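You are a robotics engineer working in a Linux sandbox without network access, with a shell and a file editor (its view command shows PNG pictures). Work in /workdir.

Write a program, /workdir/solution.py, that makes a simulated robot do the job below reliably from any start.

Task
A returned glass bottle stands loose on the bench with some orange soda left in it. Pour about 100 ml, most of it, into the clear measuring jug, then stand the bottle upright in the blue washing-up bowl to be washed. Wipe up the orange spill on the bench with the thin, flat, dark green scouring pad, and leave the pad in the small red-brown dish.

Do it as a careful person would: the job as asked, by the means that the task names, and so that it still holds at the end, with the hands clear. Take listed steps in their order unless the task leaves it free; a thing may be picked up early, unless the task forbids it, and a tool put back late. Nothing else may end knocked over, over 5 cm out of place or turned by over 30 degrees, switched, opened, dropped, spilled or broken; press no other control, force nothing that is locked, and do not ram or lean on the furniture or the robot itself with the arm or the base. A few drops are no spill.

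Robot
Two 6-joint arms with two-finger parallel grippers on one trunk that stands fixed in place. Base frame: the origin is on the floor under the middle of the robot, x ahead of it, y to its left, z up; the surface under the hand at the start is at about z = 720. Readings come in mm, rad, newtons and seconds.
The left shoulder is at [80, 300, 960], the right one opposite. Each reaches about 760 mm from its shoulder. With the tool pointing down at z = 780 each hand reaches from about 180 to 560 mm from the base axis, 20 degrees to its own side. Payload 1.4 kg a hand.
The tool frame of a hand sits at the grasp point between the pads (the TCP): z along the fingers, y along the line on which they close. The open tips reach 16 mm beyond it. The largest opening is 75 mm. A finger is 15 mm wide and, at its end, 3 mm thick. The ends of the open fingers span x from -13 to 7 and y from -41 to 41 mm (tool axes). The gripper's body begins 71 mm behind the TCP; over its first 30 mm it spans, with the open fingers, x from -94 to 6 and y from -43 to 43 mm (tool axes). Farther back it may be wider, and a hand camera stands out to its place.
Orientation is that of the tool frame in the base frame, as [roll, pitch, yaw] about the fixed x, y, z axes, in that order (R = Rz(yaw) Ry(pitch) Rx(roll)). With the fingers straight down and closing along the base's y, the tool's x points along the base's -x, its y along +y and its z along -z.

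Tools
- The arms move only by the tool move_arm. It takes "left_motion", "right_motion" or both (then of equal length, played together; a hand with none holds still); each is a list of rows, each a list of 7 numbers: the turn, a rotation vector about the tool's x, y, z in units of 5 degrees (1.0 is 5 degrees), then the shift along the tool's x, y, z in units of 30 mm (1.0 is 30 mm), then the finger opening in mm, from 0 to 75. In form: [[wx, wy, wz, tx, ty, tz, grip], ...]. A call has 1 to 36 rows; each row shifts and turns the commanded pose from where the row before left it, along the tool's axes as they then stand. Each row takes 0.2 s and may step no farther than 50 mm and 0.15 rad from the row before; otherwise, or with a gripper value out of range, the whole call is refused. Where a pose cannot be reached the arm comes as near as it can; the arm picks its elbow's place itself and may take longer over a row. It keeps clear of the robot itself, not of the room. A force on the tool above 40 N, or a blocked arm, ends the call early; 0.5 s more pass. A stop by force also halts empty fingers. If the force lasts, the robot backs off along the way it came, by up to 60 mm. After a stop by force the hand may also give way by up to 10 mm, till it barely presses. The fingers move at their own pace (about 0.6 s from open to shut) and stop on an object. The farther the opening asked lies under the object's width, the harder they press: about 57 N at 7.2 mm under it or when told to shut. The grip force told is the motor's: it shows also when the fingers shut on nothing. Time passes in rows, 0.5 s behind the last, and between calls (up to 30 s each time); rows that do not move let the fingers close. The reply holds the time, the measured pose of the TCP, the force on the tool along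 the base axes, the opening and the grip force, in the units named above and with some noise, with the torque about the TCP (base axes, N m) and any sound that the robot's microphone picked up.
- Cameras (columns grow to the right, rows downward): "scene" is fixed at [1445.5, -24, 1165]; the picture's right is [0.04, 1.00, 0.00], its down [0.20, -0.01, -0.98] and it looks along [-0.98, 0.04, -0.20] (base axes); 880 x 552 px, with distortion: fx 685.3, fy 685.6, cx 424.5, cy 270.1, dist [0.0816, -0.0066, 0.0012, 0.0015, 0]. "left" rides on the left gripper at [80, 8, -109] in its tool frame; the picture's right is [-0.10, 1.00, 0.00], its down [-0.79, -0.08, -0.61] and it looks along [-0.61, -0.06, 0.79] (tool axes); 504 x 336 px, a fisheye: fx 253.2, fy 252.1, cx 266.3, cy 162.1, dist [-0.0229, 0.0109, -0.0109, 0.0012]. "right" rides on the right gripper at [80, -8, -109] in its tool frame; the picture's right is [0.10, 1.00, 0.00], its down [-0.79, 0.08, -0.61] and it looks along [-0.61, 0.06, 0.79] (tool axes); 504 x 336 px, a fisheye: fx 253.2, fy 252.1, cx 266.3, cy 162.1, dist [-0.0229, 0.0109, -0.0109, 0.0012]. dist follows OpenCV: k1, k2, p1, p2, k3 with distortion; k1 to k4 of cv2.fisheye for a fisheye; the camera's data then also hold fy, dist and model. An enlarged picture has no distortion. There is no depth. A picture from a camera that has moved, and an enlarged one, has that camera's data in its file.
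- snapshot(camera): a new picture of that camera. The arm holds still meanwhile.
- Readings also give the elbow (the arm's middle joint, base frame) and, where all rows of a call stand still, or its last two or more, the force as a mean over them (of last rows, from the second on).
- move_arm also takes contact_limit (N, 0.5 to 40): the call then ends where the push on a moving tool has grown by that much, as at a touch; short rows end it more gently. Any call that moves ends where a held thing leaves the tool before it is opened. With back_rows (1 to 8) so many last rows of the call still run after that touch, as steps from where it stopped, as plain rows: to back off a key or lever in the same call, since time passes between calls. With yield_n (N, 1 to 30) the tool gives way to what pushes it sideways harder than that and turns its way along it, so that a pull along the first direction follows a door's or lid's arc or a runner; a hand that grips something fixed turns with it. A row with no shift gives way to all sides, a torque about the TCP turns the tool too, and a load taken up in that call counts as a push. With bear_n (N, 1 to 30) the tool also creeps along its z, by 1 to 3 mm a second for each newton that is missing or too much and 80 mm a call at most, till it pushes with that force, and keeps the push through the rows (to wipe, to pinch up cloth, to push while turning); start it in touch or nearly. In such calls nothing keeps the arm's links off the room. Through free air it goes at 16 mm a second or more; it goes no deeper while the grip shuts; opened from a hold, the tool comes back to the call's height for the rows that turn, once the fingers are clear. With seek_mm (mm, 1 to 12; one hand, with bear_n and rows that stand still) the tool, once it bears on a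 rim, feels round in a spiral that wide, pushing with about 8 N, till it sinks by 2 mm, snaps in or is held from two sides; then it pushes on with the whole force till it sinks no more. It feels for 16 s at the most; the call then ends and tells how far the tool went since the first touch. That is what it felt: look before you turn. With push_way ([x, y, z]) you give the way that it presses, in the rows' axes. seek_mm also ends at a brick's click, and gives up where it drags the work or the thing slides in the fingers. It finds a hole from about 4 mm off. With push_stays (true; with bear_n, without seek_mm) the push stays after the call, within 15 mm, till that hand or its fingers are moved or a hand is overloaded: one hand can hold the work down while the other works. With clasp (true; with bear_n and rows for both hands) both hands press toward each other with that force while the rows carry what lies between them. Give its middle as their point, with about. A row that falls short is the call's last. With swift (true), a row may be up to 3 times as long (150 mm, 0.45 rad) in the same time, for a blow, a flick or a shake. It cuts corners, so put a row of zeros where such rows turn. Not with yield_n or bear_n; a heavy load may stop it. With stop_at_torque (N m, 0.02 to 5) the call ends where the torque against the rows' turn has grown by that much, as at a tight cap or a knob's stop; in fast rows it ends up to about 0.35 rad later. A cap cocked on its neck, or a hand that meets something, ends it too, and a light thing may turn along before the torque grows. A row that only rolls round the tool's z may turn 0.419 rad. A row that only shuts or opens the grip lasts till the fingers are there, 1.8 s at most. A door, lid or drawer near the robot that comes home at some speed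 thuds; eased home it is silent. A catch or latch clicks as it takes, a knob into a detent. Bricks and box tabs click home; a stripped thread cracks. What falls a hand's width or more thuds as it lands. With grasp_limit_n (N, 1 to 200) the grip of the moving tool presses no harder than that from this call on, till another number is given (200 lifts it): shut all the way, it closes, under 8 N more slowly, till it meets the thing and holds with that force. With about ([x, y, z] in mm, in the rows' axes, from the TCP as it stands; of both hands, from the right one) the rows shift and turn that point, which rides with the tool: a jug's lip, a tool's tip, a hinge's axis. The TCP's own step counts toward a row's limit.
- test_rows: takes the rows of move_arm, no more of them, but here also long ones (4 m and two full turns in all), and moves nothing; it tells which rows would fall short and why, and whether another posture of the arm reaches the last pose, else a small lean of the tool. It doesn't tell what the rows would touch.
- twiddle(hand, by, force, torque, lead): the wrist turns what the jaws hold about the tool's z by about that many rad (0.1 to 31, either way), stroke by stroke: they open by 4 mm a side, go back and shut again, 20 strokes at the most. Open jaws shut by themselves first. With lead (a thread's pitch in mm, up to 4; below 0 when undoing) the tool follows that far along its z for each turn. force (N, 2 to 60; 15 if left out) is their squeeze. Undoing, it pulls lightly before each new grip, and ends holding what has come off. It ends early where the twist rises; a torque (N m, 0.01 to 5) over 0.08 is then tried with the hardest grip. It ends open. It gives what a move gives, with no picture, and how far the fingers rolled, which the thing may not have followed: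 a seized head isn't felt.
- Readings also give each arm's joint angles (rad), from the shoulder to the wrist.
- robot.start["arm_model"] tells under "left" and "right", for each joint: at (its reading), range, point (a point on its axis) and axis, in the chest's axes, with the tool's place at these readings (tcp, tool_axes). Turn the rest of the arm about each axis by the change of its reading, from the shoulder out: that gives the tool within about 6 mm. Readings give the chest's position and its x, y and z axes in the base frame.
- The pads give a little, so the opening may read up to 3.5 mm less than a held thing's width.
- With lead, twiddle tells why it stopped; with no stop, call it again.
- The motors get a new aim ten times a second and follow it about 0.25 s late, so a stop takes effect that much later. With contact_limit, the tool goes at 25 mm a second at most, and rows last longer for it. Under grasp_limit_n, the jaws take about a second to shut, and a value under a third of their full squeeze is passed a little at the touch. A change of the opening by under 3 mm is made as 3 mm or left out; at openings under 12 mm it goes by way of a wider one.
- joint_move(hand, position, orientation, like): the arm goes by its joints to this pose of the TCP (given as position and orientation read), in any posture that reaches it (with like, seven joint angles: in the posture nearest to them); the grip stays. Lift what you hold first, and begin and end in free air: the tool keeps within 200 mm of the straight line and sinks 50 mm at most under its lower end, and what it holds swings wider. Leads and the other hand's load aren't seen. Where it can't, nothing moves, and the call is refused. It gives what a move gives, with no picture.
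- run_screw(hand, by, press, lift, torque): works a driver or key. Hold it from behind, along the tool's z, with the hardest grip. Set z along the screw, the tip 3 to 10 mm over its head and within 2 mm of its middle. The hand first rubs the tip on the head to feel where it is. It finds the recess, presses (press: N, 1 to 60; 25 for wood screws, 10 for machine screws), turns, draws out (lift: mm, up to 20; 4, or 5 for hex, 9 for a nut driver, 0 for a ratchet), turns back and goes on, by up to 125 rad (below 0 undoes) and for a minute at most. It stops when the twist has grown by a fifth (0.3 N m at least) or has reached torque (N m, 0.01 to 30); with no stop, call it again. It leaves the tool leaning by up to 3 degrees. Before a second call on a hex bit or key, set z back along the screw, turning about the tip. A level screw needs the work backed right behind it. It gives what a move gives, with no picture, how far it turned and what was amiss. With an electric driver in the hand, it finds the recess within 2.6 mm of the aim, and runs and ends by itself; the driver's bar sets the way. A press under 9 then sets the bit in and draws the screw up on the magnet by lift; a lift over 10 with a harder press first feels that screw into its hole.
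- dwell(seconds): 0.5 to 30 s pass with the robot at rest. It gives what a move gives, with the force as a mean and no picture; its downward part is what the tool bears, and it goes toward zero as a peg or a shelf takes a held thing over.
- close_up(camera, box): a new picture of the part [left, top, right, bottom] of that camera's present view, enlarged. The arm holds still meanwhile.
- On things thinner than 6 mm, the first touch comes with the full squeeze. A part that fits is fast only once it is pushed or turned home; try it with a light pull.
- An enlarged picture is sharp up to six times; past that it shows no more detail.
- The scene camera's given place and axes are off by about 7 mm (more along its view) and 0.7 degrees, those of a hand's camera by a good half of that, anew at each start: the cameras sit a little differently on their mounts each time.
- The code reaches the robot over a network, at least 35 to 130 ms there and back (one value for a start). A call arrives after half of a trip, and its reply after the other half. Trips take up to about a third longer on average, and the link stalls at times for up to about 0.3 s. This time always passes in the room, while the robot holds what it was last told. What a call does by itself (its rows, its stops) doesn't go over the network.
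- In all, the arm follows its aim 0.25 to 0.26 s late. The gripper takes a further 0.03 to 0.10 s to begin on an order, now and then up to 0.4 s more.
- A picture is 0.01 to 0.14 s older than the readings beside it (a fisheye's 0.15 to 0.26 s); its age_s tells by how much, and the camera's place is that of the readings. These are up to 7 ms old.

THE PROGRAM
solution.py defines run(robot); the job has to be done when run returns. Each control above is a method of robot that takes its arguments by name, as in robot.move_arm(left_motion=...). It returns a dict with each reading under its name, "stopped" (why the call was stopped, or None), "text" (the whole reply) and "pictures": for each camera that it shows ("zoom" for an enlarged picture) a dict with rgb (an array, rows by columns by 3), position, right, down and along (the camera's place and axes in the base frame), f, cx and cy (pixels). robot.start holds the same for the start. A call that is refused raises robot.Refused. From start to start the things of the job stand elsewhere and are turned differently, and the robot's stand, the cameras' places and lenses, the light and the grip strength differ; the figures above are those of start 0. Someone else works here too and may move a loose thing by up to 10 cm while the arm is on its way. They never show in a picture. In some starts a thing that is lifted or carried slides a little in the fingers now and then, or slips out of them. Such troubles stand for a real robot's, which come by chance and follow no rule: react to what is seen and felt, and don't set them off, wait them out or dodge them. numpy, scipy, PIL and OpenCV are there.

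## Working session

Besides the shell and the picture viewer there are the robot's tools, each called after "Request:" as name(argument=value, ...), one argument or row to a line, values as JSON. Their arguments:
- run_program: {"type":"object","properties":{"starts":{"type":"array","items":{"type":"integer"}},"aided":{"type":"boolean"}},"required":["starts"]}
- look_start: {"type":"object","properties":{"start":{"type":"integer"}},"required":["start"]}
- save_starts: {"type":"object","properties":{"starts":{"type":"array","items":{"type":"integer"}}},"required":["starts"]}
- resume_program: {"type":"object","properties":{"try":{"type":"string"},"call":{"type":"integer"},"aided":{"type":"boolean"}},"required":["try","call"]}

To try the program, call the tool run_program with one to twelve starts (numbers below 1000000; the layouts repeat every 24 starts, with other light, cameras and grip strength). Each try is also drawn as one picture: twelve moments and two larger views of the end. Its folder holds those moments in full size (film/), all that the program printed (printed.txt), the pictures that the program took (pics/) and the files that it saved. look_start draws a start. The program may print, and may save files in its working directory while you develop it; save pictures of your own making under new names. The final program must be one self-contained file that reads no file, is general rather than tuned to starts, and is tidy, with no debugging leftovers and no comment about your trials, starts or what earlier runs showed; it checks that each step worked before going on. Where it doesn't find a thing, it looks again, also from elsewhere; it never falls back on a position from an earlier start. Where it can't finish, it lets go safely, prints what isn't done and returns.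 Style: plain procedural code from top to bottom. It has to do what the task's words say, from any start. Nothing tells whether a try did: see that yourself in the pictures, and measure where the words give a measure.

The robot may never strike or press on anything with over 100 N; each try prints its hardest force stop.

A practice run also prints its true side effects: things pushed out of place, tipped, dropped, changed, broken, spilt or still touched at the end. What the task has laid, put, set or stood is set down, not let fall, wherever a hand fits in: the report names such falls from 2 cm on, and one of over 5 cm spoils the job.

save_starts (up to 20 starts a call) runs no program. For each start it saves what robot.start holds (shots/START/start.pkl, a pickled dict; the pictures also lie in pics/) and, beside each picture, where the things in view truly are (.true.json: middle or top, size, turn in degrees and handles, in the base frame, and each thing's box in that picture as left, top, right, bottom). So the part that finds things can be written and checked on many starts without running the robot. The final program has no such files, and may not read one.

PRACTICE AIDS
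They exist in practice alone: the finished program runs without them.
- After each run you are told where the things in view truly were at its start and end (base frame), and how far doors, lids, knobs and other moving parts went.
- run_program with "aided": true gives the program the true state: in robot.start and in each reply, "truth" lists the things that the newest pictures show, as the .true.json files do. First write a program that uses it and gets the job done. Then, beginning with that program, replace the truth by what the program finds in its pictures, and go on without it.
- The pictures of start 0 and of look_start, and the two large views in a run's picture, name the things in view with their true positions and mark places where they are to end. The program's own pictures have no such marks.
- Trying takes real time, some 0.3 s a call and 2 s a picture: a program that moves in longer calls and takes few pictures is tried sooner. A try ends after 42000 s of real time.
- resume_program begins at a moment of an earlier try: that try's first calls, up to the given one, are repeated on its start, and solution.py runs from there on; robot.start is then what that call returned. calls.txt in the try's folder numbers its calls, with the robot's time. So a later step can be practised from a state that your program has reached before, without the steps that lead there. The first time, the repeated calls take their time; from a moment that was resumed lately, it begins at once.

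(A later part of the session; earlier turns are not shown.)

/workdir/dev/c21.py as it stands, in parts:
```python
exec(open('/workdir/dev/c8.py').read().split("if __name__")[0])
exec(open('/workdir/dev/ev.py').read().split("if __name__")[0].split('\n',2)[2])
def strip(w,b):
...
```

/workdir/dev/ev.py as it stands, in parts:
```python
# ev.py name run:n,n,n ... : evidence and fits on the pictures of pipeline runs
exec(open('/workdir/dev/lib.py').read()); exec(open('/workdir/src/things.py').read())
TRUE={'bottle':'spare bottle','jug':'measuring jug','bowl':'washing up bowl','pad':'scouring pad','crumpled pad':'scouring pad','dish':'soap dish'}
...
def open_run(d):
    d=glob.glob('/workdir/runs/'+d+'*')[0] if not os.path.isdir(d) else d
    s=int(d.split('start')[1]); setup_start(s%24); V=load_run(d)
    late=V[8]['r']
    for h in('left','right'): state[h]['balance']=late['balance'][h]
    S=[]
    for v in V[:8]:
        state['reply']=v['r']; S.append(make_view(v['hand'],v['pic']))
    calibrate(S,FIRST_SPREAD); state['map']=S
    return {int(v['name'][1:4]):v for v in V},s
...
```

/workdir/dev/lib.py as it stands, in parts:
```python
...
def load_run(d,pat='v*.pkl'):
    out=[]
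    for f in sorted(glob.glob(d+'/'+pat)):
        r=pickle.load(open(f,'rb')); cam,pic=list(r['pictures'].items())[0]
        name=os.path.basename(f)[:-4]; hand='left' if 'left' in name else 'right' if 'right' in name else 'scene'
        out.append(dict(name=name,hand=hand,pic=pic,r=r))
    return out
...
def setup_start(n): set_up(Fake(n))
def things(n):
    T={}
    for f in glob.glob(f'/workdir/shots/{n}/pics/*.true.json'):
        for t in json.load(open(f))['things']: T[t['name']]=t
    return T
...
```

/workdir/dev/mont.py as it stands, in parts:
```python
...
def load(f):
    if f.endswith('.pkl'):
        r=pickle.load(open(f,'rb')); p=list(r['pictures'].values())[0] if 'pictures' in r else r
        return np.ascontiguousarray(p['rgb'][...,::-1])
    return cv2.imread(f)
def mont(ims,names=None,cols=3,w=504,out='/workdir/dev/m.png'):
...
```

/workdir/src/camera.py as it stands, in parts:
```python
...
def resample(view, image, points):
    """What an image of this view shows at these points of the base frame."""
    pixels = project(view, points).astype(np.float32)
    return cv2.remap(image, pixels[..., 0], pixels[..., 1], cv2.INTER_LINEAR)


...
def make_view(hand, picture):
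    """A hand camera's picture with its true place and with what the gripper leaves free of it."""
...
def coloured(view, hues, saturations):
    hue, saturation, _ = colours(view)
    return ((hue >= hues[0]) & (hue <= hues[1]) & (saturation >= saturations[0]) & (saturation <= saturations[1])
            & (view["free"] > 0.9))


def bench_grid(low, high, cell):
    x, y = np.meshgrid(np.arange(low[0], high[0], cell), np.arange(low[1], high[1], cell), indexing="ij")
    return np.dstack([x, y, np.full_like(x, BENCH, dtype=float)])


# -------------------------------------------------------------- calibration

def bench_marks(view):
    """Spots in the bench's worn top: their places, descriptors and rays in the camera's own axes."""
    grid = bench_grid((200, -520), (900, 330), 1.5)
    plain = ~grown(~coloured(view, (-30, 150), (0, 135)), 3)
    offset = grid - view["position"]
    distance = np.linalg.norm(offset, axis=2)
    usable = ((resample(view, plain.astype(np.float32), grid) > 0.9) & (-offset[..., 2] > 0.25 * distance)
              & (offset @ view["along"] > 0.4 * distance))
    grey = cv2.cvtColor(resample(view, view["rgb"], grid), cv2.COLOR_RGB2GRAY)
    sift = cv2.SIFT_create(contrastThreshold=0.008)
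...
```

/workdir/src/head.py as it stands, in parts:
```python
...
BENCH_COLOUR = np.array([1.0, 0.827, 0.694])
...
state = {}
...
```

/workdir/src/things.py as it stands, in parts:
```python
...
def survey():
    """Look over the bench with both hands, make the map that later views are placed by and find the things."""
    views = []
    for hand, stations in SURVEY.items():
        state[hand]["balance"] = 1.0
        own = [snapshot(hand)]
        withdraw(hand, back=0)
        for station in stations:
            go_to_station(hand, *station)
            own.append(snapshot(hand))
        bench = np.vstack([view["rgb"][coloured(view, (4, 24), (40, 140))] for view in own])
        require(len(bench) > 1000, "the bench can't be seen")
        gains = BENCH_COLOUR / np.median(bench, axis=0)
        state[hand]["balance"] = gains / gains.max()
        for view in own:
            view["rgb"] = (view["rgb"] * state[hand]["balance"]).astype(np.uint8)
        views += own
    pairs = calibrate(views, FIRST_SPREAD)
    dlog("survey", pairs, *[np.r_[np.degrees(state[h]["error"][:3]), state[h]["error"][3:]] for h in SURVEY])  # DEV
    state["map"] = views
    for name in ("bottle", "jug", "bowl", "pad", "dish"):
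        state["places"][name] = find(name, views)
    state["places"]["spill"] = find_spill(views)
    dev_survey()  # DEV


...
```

View /workdir/dev/m.png

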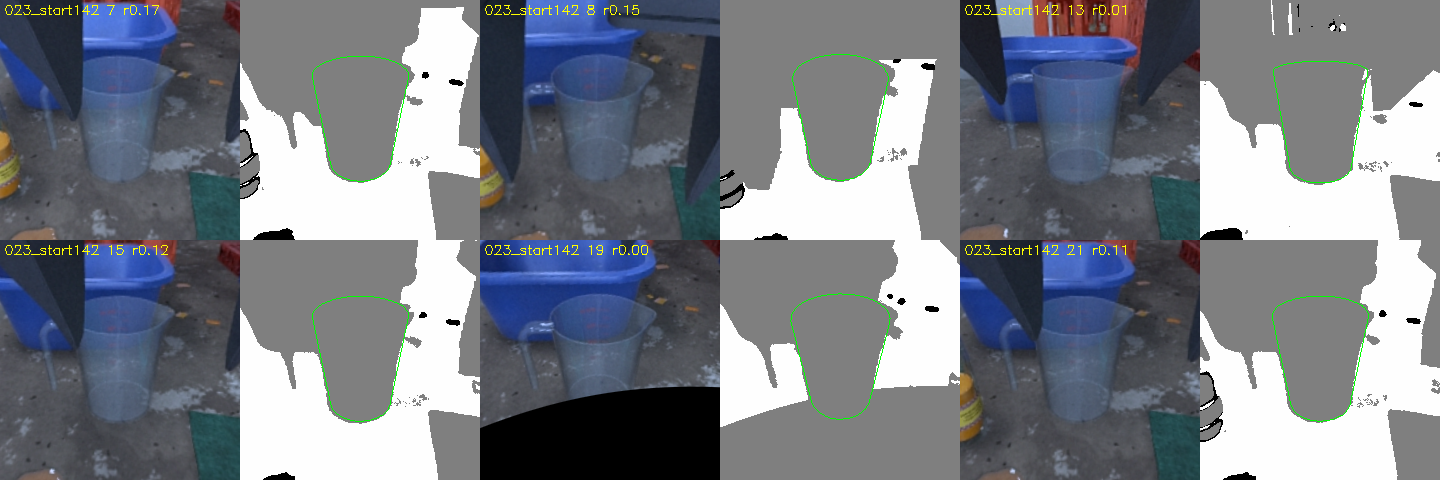

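```bash
cd /workdir && cat dev/lib.py && python3 - <<'E'
import pickle,glob
for d in sorted(glob.glob('runs/02[123]_*')):
    f=sorted(glob.glob(d+'/v009*'))
    if f:
        r=pickle.load(open(f[0],'rb')); print(d,r['balance'])
E
```

```text
import pickle,json,glob,sys,os
exec(open('/workdir/src/head.py').read()); exec(open('/workdir/src/arm.py').read()); exec(open('/workdir/src/camera.py').read())
np.set_printoptions(precision=1,suppress=True,linewidth=190)
def moved(pic,w,t):
    T=turn(w); return {**pic,'position':np.array(pic['position'])+t,**{k:T@np.array(pic[k]) for k in('right','down','along')}}
def ring(c,r,z,n=36):
    a=np.linspace(0,2*np.pi,n,endpoint=False); return np.c_[c[0]+r*np.cos(a),c[1]+r*np.sin(a),np.full(n,z)]
def rrect(c,yaw,L,W,r,z,n=10):
    out=[]
    for k,(sx,sy) in enumerate([(1,1),(-1,1),(-1,-1),(1,-1)]):
        a=np.linspace(0,np.pi/2,n)+k*np.pi/2
        out.append(np.c_[sx*(L/2-r)+r*np.cos(a),sy*(W/2-r)+r*np.sin(a)])
    p=np.vstack(out); return at_height(c,z)+p[:,:1]*heading(yaw)+p[:,1:]*heading(yaw+90)
def load_run(d,pat='v*.pkl'):
    out=[]
    for f in sorted(glob.glob(d+'/'+pat)):
        r=pickle.load(open(f,'rb')); cam,pic=list(r['pictures'].items())[0]
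        name=os.path.basename(f)[:-4]; hand='left' if 'left' in name else 'right' if 'right' in name else 'scene'
        out.append(dict(name=name,hand=hand,pic=pic,r=r))
    return out
class Fake:
    def __init__(s,n): s.start=pickle.load(open(f'/workdir/shots/{n}/start.pkl','rb'))
def setup_start(n): set_up(Fake(n))
def things(n):
    T={}
    for f in glob.glob(f'/workdir/shots/{n}/pics/*.true.json'):
        for t in json.load(open(f))['things']: T[t['name']]=t
    return T
def jug_axis(t):
    a=np.radians(t['yaw']); return np.r_[np.array(t['centre'][:2])-18.5*np.array([np.cos(a),np.sin(a)]),720.]
sys.path.insert(0,'/workdir/dev'); from mont import mont

def dlog(*a): pass
def log_find(*a): pass
def keep(*a): pass
runs/021_start21 {'left': array([1.        , 0.97193814, 0.96482927]), 'right': array([1.        , 0.93146316, 0.91676543])}
runs/021_start3 {'left': array([1.        , 0.92785366, 0.92533333]), 'right': array([1.        , 0.98046392, 0.98530864])}
runs/022_start105 {'left': array([1.        , 0.99407071, 0.99501205]), 'right': array([1.        , 0.97567416, 0.93423077])}
runs/022_start107 {'left': array([0.99146022, 0.96100214, 1.        ]), 'right': array([0.98806093, 0.96402552, 1.        ])}
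runs/022_start111 {'left': array([1.        , 0.96008046, 0.93458667]), 'right': array([1.        , 0.99615909, 0.99410811])}
runs/022_start113 {'left': array([0.99369066, 1.        , 0.99502505]), 'right': array([1.        , 0.95621875, 0.93943902])}
runs/022_start115 {'left': array([1.        , 0.98086047, 0.95659459]), 'right': array([1.        , 0.93156322, 0.87194872])}
runs/022_start119 {'left': array([1.        , 0.95149462, 0.95202564]), 'right': array([0.965146, 0.983798, 1.      ])}
runs/023_start130 {'left': array([0.94727292, 0.97248998, 1.        ]), 'right': array([1.        , 0.97656383, 0.97511392])}
runs/023_start131 {'left': array([0.99290437, 0.98701715, 1.        ]), 'right': array([1.        , 0.97240659, 0.99010667])}
runs/023_start132 {'left': array([0.98972433, 0.98819147, 1.        ]), 'right': array([0.97012583, 0.98819147, 1.        ])}
runs/023_start134 {'left': array([1.        , 0.9603871 , 0.94875949]), 'right': array([0.99461886, 0.99944222, 1.        ])}
runs/023_start136 {'left': array([1.        , 0.96308861, 0.93894118]), 'right': array([1.        , 0.96927957, 0.945575  ])}
runs/023_start138 {'left': array([0.96479138, 0.96585773, 1.        ]), 'right': array([0.91401781, 0.9646631 , 1.        ])}
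runs/023_start140 {'left': array([1.        , 0.98303774, 0.99368182]), 'right': array([0.91487123, 0.93462169, 1.        ])}
runs/023_start142 {'left': array([1.        , 0.94636082, 0.93943902]), 'right': array([0.90195129, 0.86473184, 1.        ])}
```

```bash
cd /workdir && cat > dev/w1.py <<'E'
exec(open('/workdir/dev/lib.py').read())
d=sys.argv[1]; s=int(d.split('start')[1]); setup_start(s%24); V=load_run(d)
ims=[];names=[]
for v in V[:8]:
    state['reply']=v['r']; w=make_view(v['hand'],v['pic'])
    m=coloured(w,(4,24),(40,140))
    im=w['rgb'][...,::-1].copy(); ims.append(im[:250]); names.append(v['name']+' %d %s'%(m.sum(),np.median(w['rgb'][m],0)))
    im=im.copy(); im[m]=(0,255,0); ims.append(im[:250]); names.append('')
mont(ims,names,4,400)
E
python3 dev/w1.py runs/023_start142
```

```text
(no output)
```

View /workdir/dev/m.png

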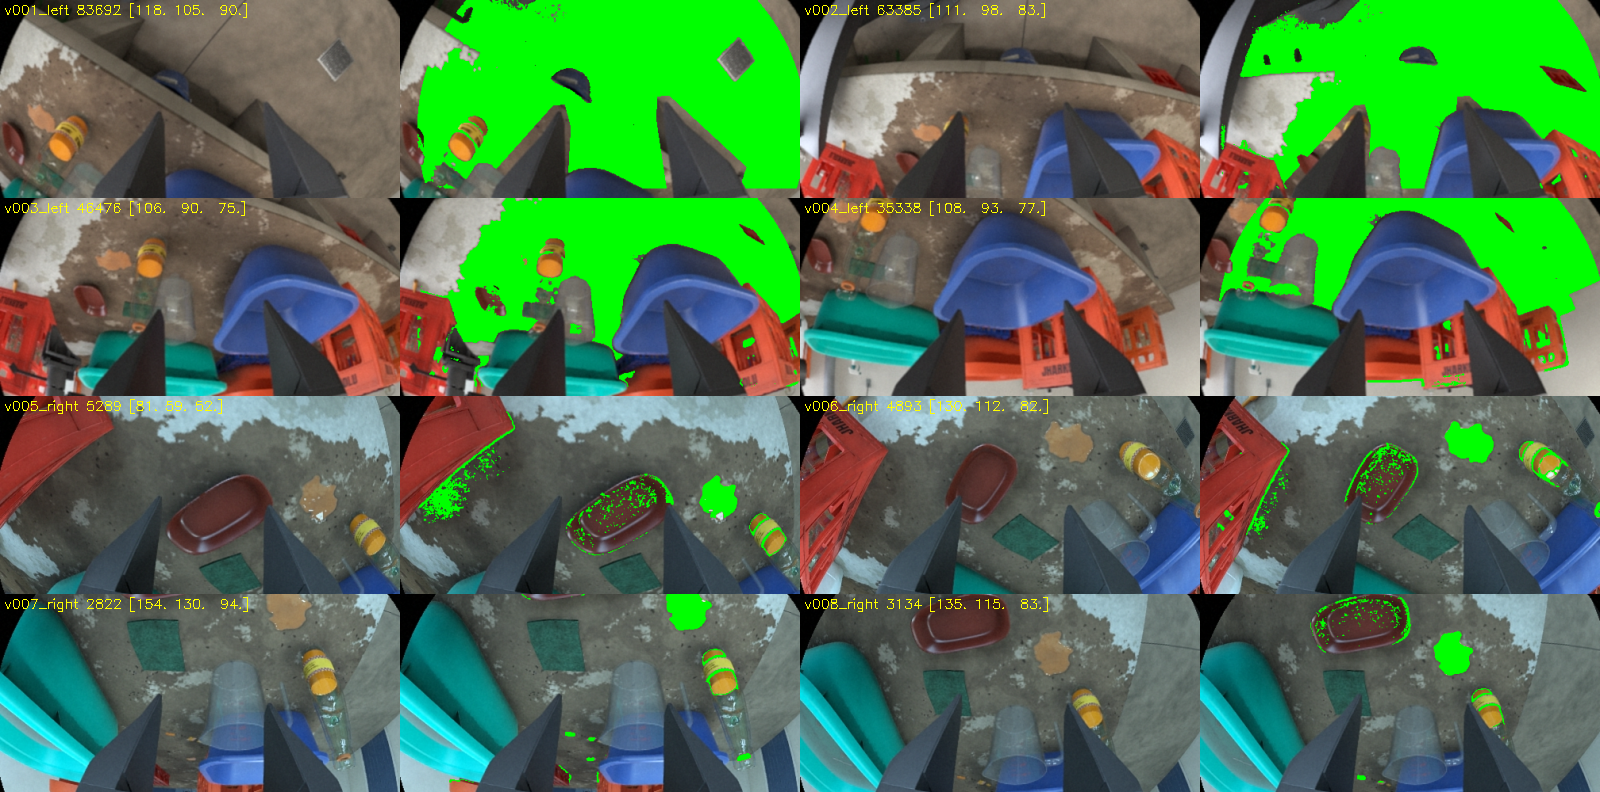

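Request:
save_starts(
  starts=[1000,1001,1002,1003,1004,1005,1006,1007,1008,1009,1010,1011,1012,1013,1014,1015,1016,1017,1018,1019],
)

```text
shots/1000: start.pkl, pics/000_scene.true.json, pics/000_right.true.json, pics/000_left.true.json
shots/1001: start.pkl, pics/000_scene.true.json, pics/000_right.true.json, pics/000_left.true.json
shots/1002: start.pkl, pics/000_scene.true.json, pics/000_right.true.json, pics/000_left.true.json
shots/1003: start.pkl, pics/000_scene.true.json, pics/000_right.true.json, pics/000_left.true.json
shots/1004: start.pkl, pics/000_scene.true.json, pics/000_right.true.json, pics/000_left.true.json
shots/1005: start.pkl, pics/000_scene.true.json, pics/000_right.true.json, pics/000_left.true.json
shots/1006: start.pkl, pics/000_scene.true.json, pics/000_right.true.json, pics/000_left.true.json
shots/1007: start.pkl, pics/000_scene.true.json, pics/000_right.true.json, pics/000_left.true.json
shots/1008: start.pkl, pics/000_scene.true.json, pics/000_right.true.json, pics/000_left.true.json
shots/1009: start.pkl, pics/000_scene.true.json, pics/000_right.true.json, pics/000_left.true.json
shots/1010: start.pkl, pics/000_scene.true.json, pics/000_right.true.json, pics/000_left.true.json
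shots/1011: start.pkl, pics/000_scene.true.json, pics/000_right.true.json, pics/000_left.true.json
shots/1012: start.pkl, pics/000_scene.true.json, pics/000_right.true.json, pics/000_left.true.json
shots/1013: start.pkl, pics/000_scene.true.json, pics/000_right.true.json, pics/000_left.true.json
shots/1014: start.pkl, pics/000_scene.true.json, pics/000_right.true.json, pics/000_left.true.json
shots/1015: start.pkl, pics/000_scene.true.json, pics/000_right.true.json, pics/000_left.true.json
shots/1016: start.pkl, pics/000_scene.true.json, pics/000_right.true.json, pics/000_left.true.json
shots/1017: start.pkl, pics/000_scene.true.json, pics/000_right.true.json, pics/000_left.true.json
shots/1018: start.pkl, pics/000_scene.true.json, pics/000_right.true.json, pics/000_left.true.json
shots/1019: start.pkl, pics/000_scene.true.json, pics/000_right.true.json, pics/000_left.true.json
```

Request:
save_starts(
  starts=[1020,1021,1022,1023,1024,1025,1026,1027,1028,1029,1030,1031,1032,1033,1034,1035,1036,1037,1038,1039],
)

```text
shots/1020: start.pkl, pics/000_scene.true.json, pics/000_right.true.json, pics/000_left.true.json
shots/1021: start.pkl, pics/000_scene.true.json, pics/000_right.true.json, pics/000_left.true.json
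shots/1022: start.pkl, pics/000_scene.true.json, pics/000_right.true.json, pics/000_left.true.json
shots/1023: start.pkl, pics/000_scene.true.json, pics/000_right.true.json, pics/000_left.true.json
shots/1024: start.pkl, pics/000_scene.true.json, pics/000_right.true.json, pics/000_left.true.json
shots/1025: start.pkl, pics/000_scene.true.json, pics/000_right.true.json, pics/000_left.true.json
shots/1026: start.pkl, pics/000_scene.true.json, pics/000_right.true.json, pics/000_left.true.json
shots/1027: start.pkl, pics/000_scene.true.json, pics/000_right.true.json, pics/000_left.true.json
shots/1028: start.pkl, pics/000_scene.true.json, pics/000_right.true.json, pics/000_left.true.json
shots/1029: start.pkl, pics/000_scene.true.json, pics/000_right.true.json, pics/000_left.true.json
shots/1030: start.pkl, pics/000_scene.true.json, pics/000_right.true.json, pics/000_left.true.json
shots/1031: start.pkl, pics/000_scene.true.json, pics/000_right.true.json, pics/000_left.true.json
shots/1032: start.pkl, pics/000_scene.true.json, pics/000_right.true.json, pics/000_left.true.json
shots/1033: start.pkl, pics/000_scene.true.json, pics/000_right.true.json, pics/000_left.true.json
shots/1034: start.pkl, pics/000_scene.true.json, pics/000_right.true.json, pics/000_left.true.json
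shots/1035: start.pkl, pics/000_scene.true.json, pics/000_right.true.json, pics/000_left.true.json
shots/1036: start.pkl, pics/000_scene.true.json, pics/000_right.true.json, pics/000_left.true.json
shots/1037: start.pkl, pics/000_scene.true.json, pics/000_right.true.json, pics/000_left.true.json
shots/1038: start.pkl, pics/000_scene.true.json, pics/000_right.true.json, pics/000_left.true.json
shots/1039: start.pkl, pics/000_scene.true.json, pics/000_right.true.json, pics/000_left.true.json
```

Request:
save_starts(
  starts=[1040,1041,1042,1043,1044,1045,1046,1047,1048,1049,1050,1051,1052,1053,1054,1055,1056,1057,1058,142],
)

```text
shots/1040: start.pkl, pics/000_scene.true.json, pics/000_right.true.json, pics/000_left.true.json
shots/1041: start.pkl, pics/000_scene.true.json, pics/000_right.true.json, pics/000_left.true.json
shots/1042: start.pkl, pics/000_scene.true.json, pics/000_right.true.json, pics/000_left.true.json
shots/1043: start.pkl, pics/000_scene.true.json, pics/000_right.true.json, pics/000_left.true.json
shots/1044: start.pkl, pics/000_scene.true.json, pics/000_right.true.json, pics/000_left.true.json
shots/1045: start.pkl, pics/000_scene.true.json, pics/000_right.true.json, pics/000_left.true.json
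shots/1046: start.pkl, pics/000_scene.true.json, pics/000_right.true.json, pics/000_left.true.json
shots/1047: start.pkl, pics/000_scene.true.json, pics/000_right.true.json, pics/000_left.true.json
shots/1048: start.pkl, pics/000_scene.true.json, pics/000_right.true.json, pics/000_left.true.json
shots/1049: start.pkl, pics/000_scene.true.json, pics/000_right.true.json, pics/000_left.true.json
shots/1050: start.pkl, pics/000_scene.true.json, pics/000_right.true.json, pics/000_left.true.json
shots/1051: start.pkl, pics/000_scene.true.json, pics/000_right.true.json, pics/000_left.true.json
shots/1052: start.pkl, pics/000_scene.true.json, pics/000_right.true.json, pics/000_left.true.json
shots/1053: start.pkl, pics/000_scene.true.json, pics/000_right.true.json, pics/000_left.true.json
shots/1054: start.pkl, pics/000_scene.true.json, pics/000_right.true.json, pics/000_left.true.json
shots/1055: start.pkl, pics/000_scene.true.json, pics/000_right.true.json, pics/000_left.true.json
shots/1056: start.pkl, pics/000_scene.true.json, pics/000_right.true.json, pics/000_left.true.json
shots/1057: start.pkl, pics/000_scene.true.json, pics/000_right.true.json, pics/000_left.true.json
shots/1058: start.pkl, pics/000_scene.true.json, pics/000_right.true.json, pics/000_left.true.json
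shots/142: start.pkl, pics/000_scene.true.json, pics/000_right.true.json, pics/000_left.true.json
```

```bash
cd /workdir && cat > dev/w2.py <<'E'
exec(open('/workdir/dev/lib.py').read())
np.set_printoptions(precision=2)
ims=[];names=[];rows=[]
for s in sorted(map(int,os.listdir('shots'))):
    setup_start(s); st=state['reply']
    for h in('left','right'):
        w=make_view(h,st['pictures'][h])
        grid=bench_grid((400,-330),(700,0),4) if h=='right' else bench_grid((470,-100),(600,150),4)
        rgb=resample(w,w['rgb'],grid)[resample(w,w['free'],grid)>0.9].astype(float)+1
        c=np.median(rgb/rgb[:,1:2],0)
        g=cv2.cvtColor(w['rgb'],cv2.COLOR_RGB2GRAY).astype(float)
        noise=np.median(np.abs(cv2.Laplacian(g,-1))[w['free']>0.9])
        rows.append((s,h,c[0],c[2],np.median(rgb[:,1]),noise,len(rgb),w['rgb'][:250,:,::-1]))
for h in('left','right'):
    R=[r for r in rows if r[1]==h]; A=np.array([r[2:7] for r in R])
    print(h,len(R)); print(np.percentile(A,[0,2,10,50,90,98,100],axis=0))
    m=np.median(A,0); dev=np.abs(np.log(A[:,:2]/m[:2])).max(1)
    for k in list(np.argsort(-dev)[:6])+[A[:,2].argmin(),A[:,2].argmax(),A[:,3].argmax(),A[:,3].argmin()]:
        print(R[k][0],A[k]); ims.append(R[k][-1]); names.append(f"{R[k][0]} {h}")
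mont(ims,names,5,320)
E
python3 dev/w2.py
```

```text
left 100
[[   1.08    0.76   75.      2.    718.  ]
 [   1.12    0.78   77.96    2.    813.4 ]
 [   1.14    0.81   85.9     2.   1693.7 ]
 [   1.19    0.83   96.      3.   1730.  ]
 [   1.24    0.87  110.      5.   1773.3 ]
 [   1.31    0.88  117.      6.   1786.02]
 [   1.35    0.89  117.      6.   1793.  ]]
1016 [   1.35    0.76   92.      4.   1726.  ]
1007 [   1.32    0.81   82.      4.   1712.  ]
39 [   1.08    0.87  106.      5.   1734.  ]
1001 [   1.31    0.84  104.      3.   1739.  ]
1040 [   1.29    0.78   88.      5.   1716.  ]
1058 [   1.24    0.77  115.      5.   1737.  ]
17 [   1.12    0.88   75.      3.   1731.  ]
27 [   1.18    0.84  117.      3.   1725.  ]
32 [   1.2     0.83   98.      6.   1721.  ]
6 [   1.19    0.83   98.      2.   1744.  ]
right 100
[[   0.95    0.76   62.      2.   4196.  ]
 [   1.07    0.79   74.86    2.   4204.  ]
 [   1.15    0.81   78.9     2.   4252.8 ]
 [   1.2     0.84   91.      3.   4383.5 ]
 [   1.24    0.87  106.      5.   4445.5 ]
 [   1.25    0.92  113.      6.   5380.22]
 [   1.4     0.97  120.      6.   5396.  ]]
142 [   0.95    0.92   95.      5.   4434.  ]
1039 [   0.98    0.97  102.      4.   4390.  ]
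24 [   1.4     0.76   82.      4.   4400.  ]
1044 [   1.14    0.94   98.      3.   4387.  ]
11 [   1.07    0.89   90.      3.   4360.  ]
1035 [   1.24    0.76  102.      6.   4416.  ]
38 [   1.16    0.84   62.      3.   4459.  ]
1058 [   1.18    0.82  120.      2.   4204.  ]
2 [   1.21    0.84  105.      6.   4214.  ]
7 [   1.21    0.82   76.      2.   4371.  ]
```

View /workdir/dev/m.png

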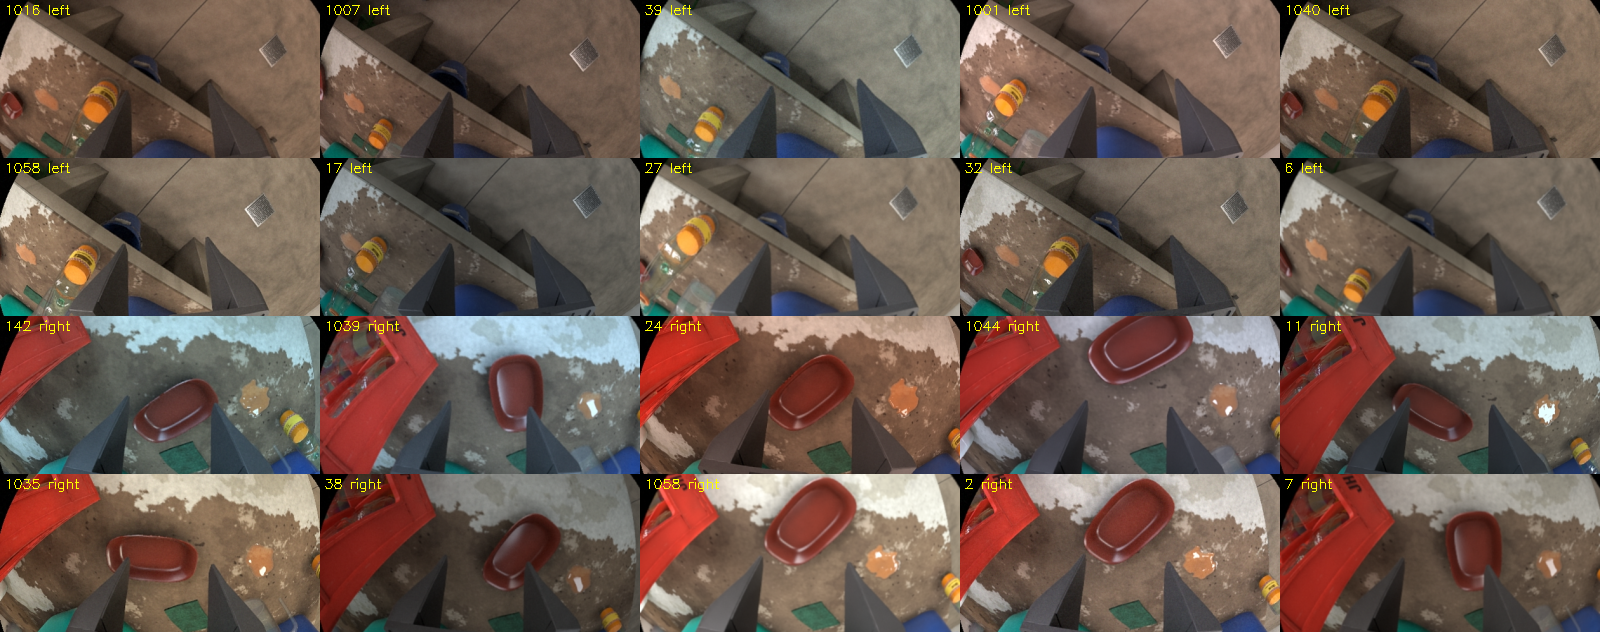

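```bash
cd /workdir && cat > dev/w3.py <<'E'
exec(open('/workdir/dev/lib.py').read())
np.set_printoptions(precision=3)
out={'left':[],'right':[]}
for d in sorted(glob.glob('runs/0*')):
    fs=sorted(glob.glob(d+'/v00[1-9]*.pkl'))
    if len(fs)<9: continue
    V=load_run(d,'v00[1-8]*.pkl')
    if [v['hand'] for v in V]!=['left']*4+['right']*4: continue
    s=int(d.split('start')[1].split('_')[0]); setup_start(s%24)
    for h in out:
        own=[]
        for v in V:
            if v['hand']==h: state['reply']=v['r']; own.append(make_view(h,v['pic']))
        old=np.median(np.vstack([w['rgb'][coloured(w,(4,24),(40,140))] for w in own]),0); old=old/old[1]
        grid=bench_grid((420,-300),(680,60),4)
        b=np.vstack([resample(w,w['rgb'],grid)[resample(w,w['free'],grid)>0.9] for w in own])+1.0
        new=np.median(b/b[:,1:2],0)
        # mode: iterate on the nearest half
        c=b/b[:,1:2]; m=new
        for _ in range(4):
            dd=np.linalg.norm(c-m,axis=1); m=c[dd<np.percentile(dd,50)].mean(0)
        out[h].append(np.r_[new/old,m/old,old]); 
        if np.abs(new/old-1).max()>0.03: print(d,h,old,new,m)
for h in out:
    A=np.array(out[h]); print(h,len(A)); print(np.percentile(A,[0,10,50,90,100],axis=0))
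E
python3 dev/w3.py
```

```text
runs/022_start119 left [1.151 1.    0.839] [1.191 1.    0.829] [1.188 1.    0.833]
runs/023_start138 left [1.211 1.    0.811] [1.258 1.    0.793] [1.256 1.    0.797]
runs/023_start142 right [1.159 1.    0.726] [0.947 1.    0.92 ] [0.946 1.    0.92 ]
left 22
[[0.992 1.    0.978 1.    1.    0.983 1.122 1.    0.806]
 [0.995 1.    0.983 1.005 1.    0.985 1.14  1.    0.817]
 [1.021 1.    0.989 1.022 1.    0.991 1.187 1.    0.839]
 [1.027 1.    1.006 1.032 1.    1.004 1.211 1.    0.859]
 [1.039 1.    1.019 1.037 1.    1.019 1.241 1.    0.862]]
right 22
[[0.817 1.    0.989 0.816 1.    0.989 1.126 1.    0.726]
 [0.99  1.    0.991 0.993 1.    0.992 1.157 1.    0.805]
 [0.999 1.    1.001 0.998 1.    1.001 1.195 1.    0.838]
 [1.005 1.    1.008 1.008 1.    1.007 1.249 1.    0.86 ]
 [1.018 1.    1.267 1.019 1.    1.268 1.276 1.    0.897]]
```

```bash
cd /workdir && python3 - <<'E'
p='src/things.py'; s=open(p).read()
old=s[s.index("        bench = np.vstack([view[\"rgb\"][coloured(view, (4, 24)"):s.index("        for view in own:\n            view[\"rgb\"]")]
s=s.replace(old,'        state[hand]["balance"] = balance_for(own)\n')
open(p,'w').write(s)
p='src/camera.py'; s=open(p).read()
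s=s.replace('''# -------------------------------------------------------------- calibration
''','''# -------------------------------------------------------------- calibration

def balance_for(views):
    """Gains for a camera's red, green and blue that give the middle of the bench its usual colour."""
    grid = bench_grid((420, -300), (680, 60), 4)
    shades = 1.0 + np.vstack([resample(view, view["rgb"], grid)[resample(view, view["free"], grid) > 0.9]
                              for view in views])
    gains = BENCH_COLOUR / np.median(shades / shades[:, :1], axis=0)
    return gains / gains.max()

''')
open(p,'w').write(s)
p='dev/ev.py'; s=open(p).read()
s=s.replace("""    for h in('left','right'): state[h]['balance']=late['balance'][h]
""","""    for h in('left','right'):
        own=[]
        for v in V[:8]:
            if v['hand']==h: state['reply']=v['r']; own.append(make_view(h,v['pic']))
        state[h]['balance']=balance_for(own)
""")
open(p,'w').write(s)
E
cat dev/c8.py | head -40; cat dev/reg.py; python3 dev/ev.py jug 023_start142:7,8,13,15,19,21; python3 dev/ev.py pad 023_start142:5,6,7,8,14,16;
```

```text
exec(open('/workdir/dev/lib.py').read()); exec(open('/workdir/src/things.py').read())
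import time
def mk(v):
    state['reply']=v['r']; w=make_view(v['hand'],v['pic']); w['name']=v['name'][5:]; return w
def balance(views):
    px=np.vstack([v['rgb'][coloured(v,(4,24),(40,140))] for v in views]).astype(float)
    c=np.median(px,0); g=BENCH_COLOUR/c; return g/g.max()
def true_pose(T,n):
    t=T[{'bottle':'spare bottle','jug':'measuring jug','bowl':'washing up bowl','pad':'scouring pad','crumpled pad':'scouring pad','dish':'soap dish'}[n]]
    return np.r_[jug_axis(t)[:2],0] if n=='jug' else np.r_[688.25-689+t['centre'][0],1.5+t['centre'][1],37] if n=='pad' else np.r_[t['centre'][:2],t['yaw'] if n!='bottle' else 0]
def prepare(s,use=('left_start','left_b','left_c','left_e','right_start','right_b','right_c','right_d')):
    setup_start(s); V=load_run(f'runs/015_start{s}')
    for h in('left','right'): state[h]['balance']=balance([mk(v) for v in V if v['name'][5:] in use and v['hand']==h])
    S=[mk(v) for v in V if v['name'][5:] in use]
    t=time.time(); n=calibrate(S,FIRST_SPREAD); state['map']=S
    print('start',s,'pairs',n,'t',round(time.time()-t,1),*[np.r_[np.degrees(state[h]['error'][:3]),state[h]['error'][3:]] for h in('left','right')])
    return V
if __name__=='__main__':
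  for s in map(int,sys.argv[1:]):
    V=prepare(s); T=things(s)
    for v in V:
        w=mk(v); n=calibrate([w],LATER_SPREAD); out=[]
        for name in ('bottle','jug','bowl','pad','dish'):
            state['ratings']=[]; p=find(name,[w])
            if p is not None:
                e=p-true_pose(T,name); e[2]=(e[2]+90)%180-90
                out.append(f"{name} {e[0]:.0f},{e[1]:.0f}"+(f",{e[2]:.0f}d" if name in('pad','dish','bowl') else '')+f" r{max(r[2] for r in state['ratings']):.2f}")
        print(f"  {w['name']:11s} {n}",' | '.join(out))
import re,numpy as np
t=open(f'/workdir/dev/reg_after.txt').read()
for n in('bottle','jug','bowl','pad','dish'):
    m=re.findall(n+r' (-?\d+),(-?\d+)(?:,(-?\d+)d)? r([\d.]+)',t); e=np.array([np.hypot(int(a),int(b)) for a,b,_,_ in m]); r=np.array([float(x[3]) for x in m])
    print(' ',n,len(m),'err med/max',np.median(e).round(),np.sort(e)[-4:].round(),'their ratings',r[np.argsort(e)[-4:]],'rating med',np.median(r))
['023_start142 7 r0.99', '[-2.2  0.8  0. ]']
['023_start142 8 r0.87', '[-1.7  0.6  0. ]']
['023_start142 13 r0.96', '[-2.8  1.   0. ]']
['023_start142 15 r0.97', '[-3.6  0.   0. ]']
['023_start142 19 r0.82', '[-14.8 -18.6   0. ]']
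['023_start142 21 r0.97', '[-2.3  0.6  0. ]']
['023_start142 5 r0.99', '[-1.2 -5.7 -2.8]']
['023_start142 6 r0.97', '[ -1.8  -4.9 179.7]']
['023_start142 7 r0.97', '[ -2.2  -5.1 178.5]']
['023_start142 8 r0.77', '[-26.9 -24.1 -95.8]']
['023_start142 14 r0.97', '[-2.2 -4.2  0.1]']
['023_start142 16 r0.97', '[-2.3 -4.2  0.1]']
```

```bash
cd /workdir && cat exp.sh sum.sh && ./exp.sh 0 0 pour_soda put_bottle_in_bowl check_bottle_upright wipe_spill put_pad_in_dish && grep -n "^DEV_" solution.py
```

```text
#!/bin/bash
# dev build: exp.sh DRY(0/1) PICS(0/1) steps...
cd /workdir; d=$1; p=$2; shift 2
(cat src/head.py src/devtools.py; echo "DEV_DRY=$d; DEV_PICS=$p; DEV_STEPS='$*'.split()"; cat src/arm.py src/camera.py src/things.py src/job.py) > solution.py; python3 -m py_compile solution.py; python3 -m pyflakes solution.py 2>/dev/null | head
#!/bin/bash
# sum.sh runNumber : one short block per start
for d in /workdir/runs/$1_*; do echo "== $(basename $d): $(tr '\n' ' ' < $d/printed.txt | cut -c1-400)"
python3 - $d <<'PY'
import sys,re,numpy as np
L=open(sys.argv[1]+'/dev.txt').read().split('\n'); out=[]; pour=[]; lows={}
for l in L:
    s=l.split()
    if not s: continue
    if s[0]=='pour': pour.append(s[2])
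    elif s[0]=='calm': pour.append(f'[{s[1]}:{s[2]}]')
    elif s[0]=='find':
        m=re.match(r'\s*find (.*?) (\[.*?\]|None) ([\d.]+) ?(?:true (\[.*?\]))?',l); n=m[1]
        if m[2]=='None': out.append(f'{n}:None'); continue
        lows[n]=min(lows.get(n,1),float(m[3]))
        if m[4]:
            e=np.hypot(*(np.array(m[2][1:-1].split(),float)[:2]-np.array(m[4][1:-1].split(),float)))
            if e>20: out.append(f'{n} off {e:.0f}')
    elif s[0] in('seal',): out.append(f'seal {float(s[1]):.3f}')
    elif s[0]=='wet': out.append(f'wet {s[1]}/{float(s[2]):.2f}')
    elif s[0]=='pad': out.append('padw '+s[2])
    elif s[0]=='in': out.append('in '+' '.join(f'{float(x):.2f}' for x in s[2:]))
    elif s[0]=='TROUBLE': out.append('TROUBLE')
    elif s[0]=='BOTTLE' and s[1] in('ready','on','over'):
        m=re.search(r'tilt (\d+) foot/top \[(\d+).*in tool \[(.*)\]',l); out.append(f"{s[1][0]}{s[2][0] if s[2][0]!='[' else ''} t{m[1]} z{m[2]} ("+','.join(f'{float(x):.0f}' for x in m[3].split())+')')
    elif s[0]=='look' and int(s[2])<2: out.append(f'look {s[1]} {s[2]}!')
j4=max(abs(float(x)) for x in re.findall(r'j4=(-?[\d.]+)','\n'.join(L)))
F=max(np.linalg.norm(np.array(x.split(),float)) for x in re.findall(r'F=(-?\d+ -?\d+ -?\d+)','\n'.join(L)))
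while len(pour)>1 and pour[0]==pour[1]=='0': pour.pop(0)
print('  ',' '.join(pour)); print('  ','; '.join(out)); print('   low',' '.join(f'{k}:{v}' for k,v in lows.items()),f'j4 {j4} F {F:.0f}')
PY
done
122:DEV_DRY=0; DEV_PICS=0; DEV_STEPS='pour_soda put_bottle_in_bowl check_bottle_upright wipe_spill put_pad_in_dish'.split()
```

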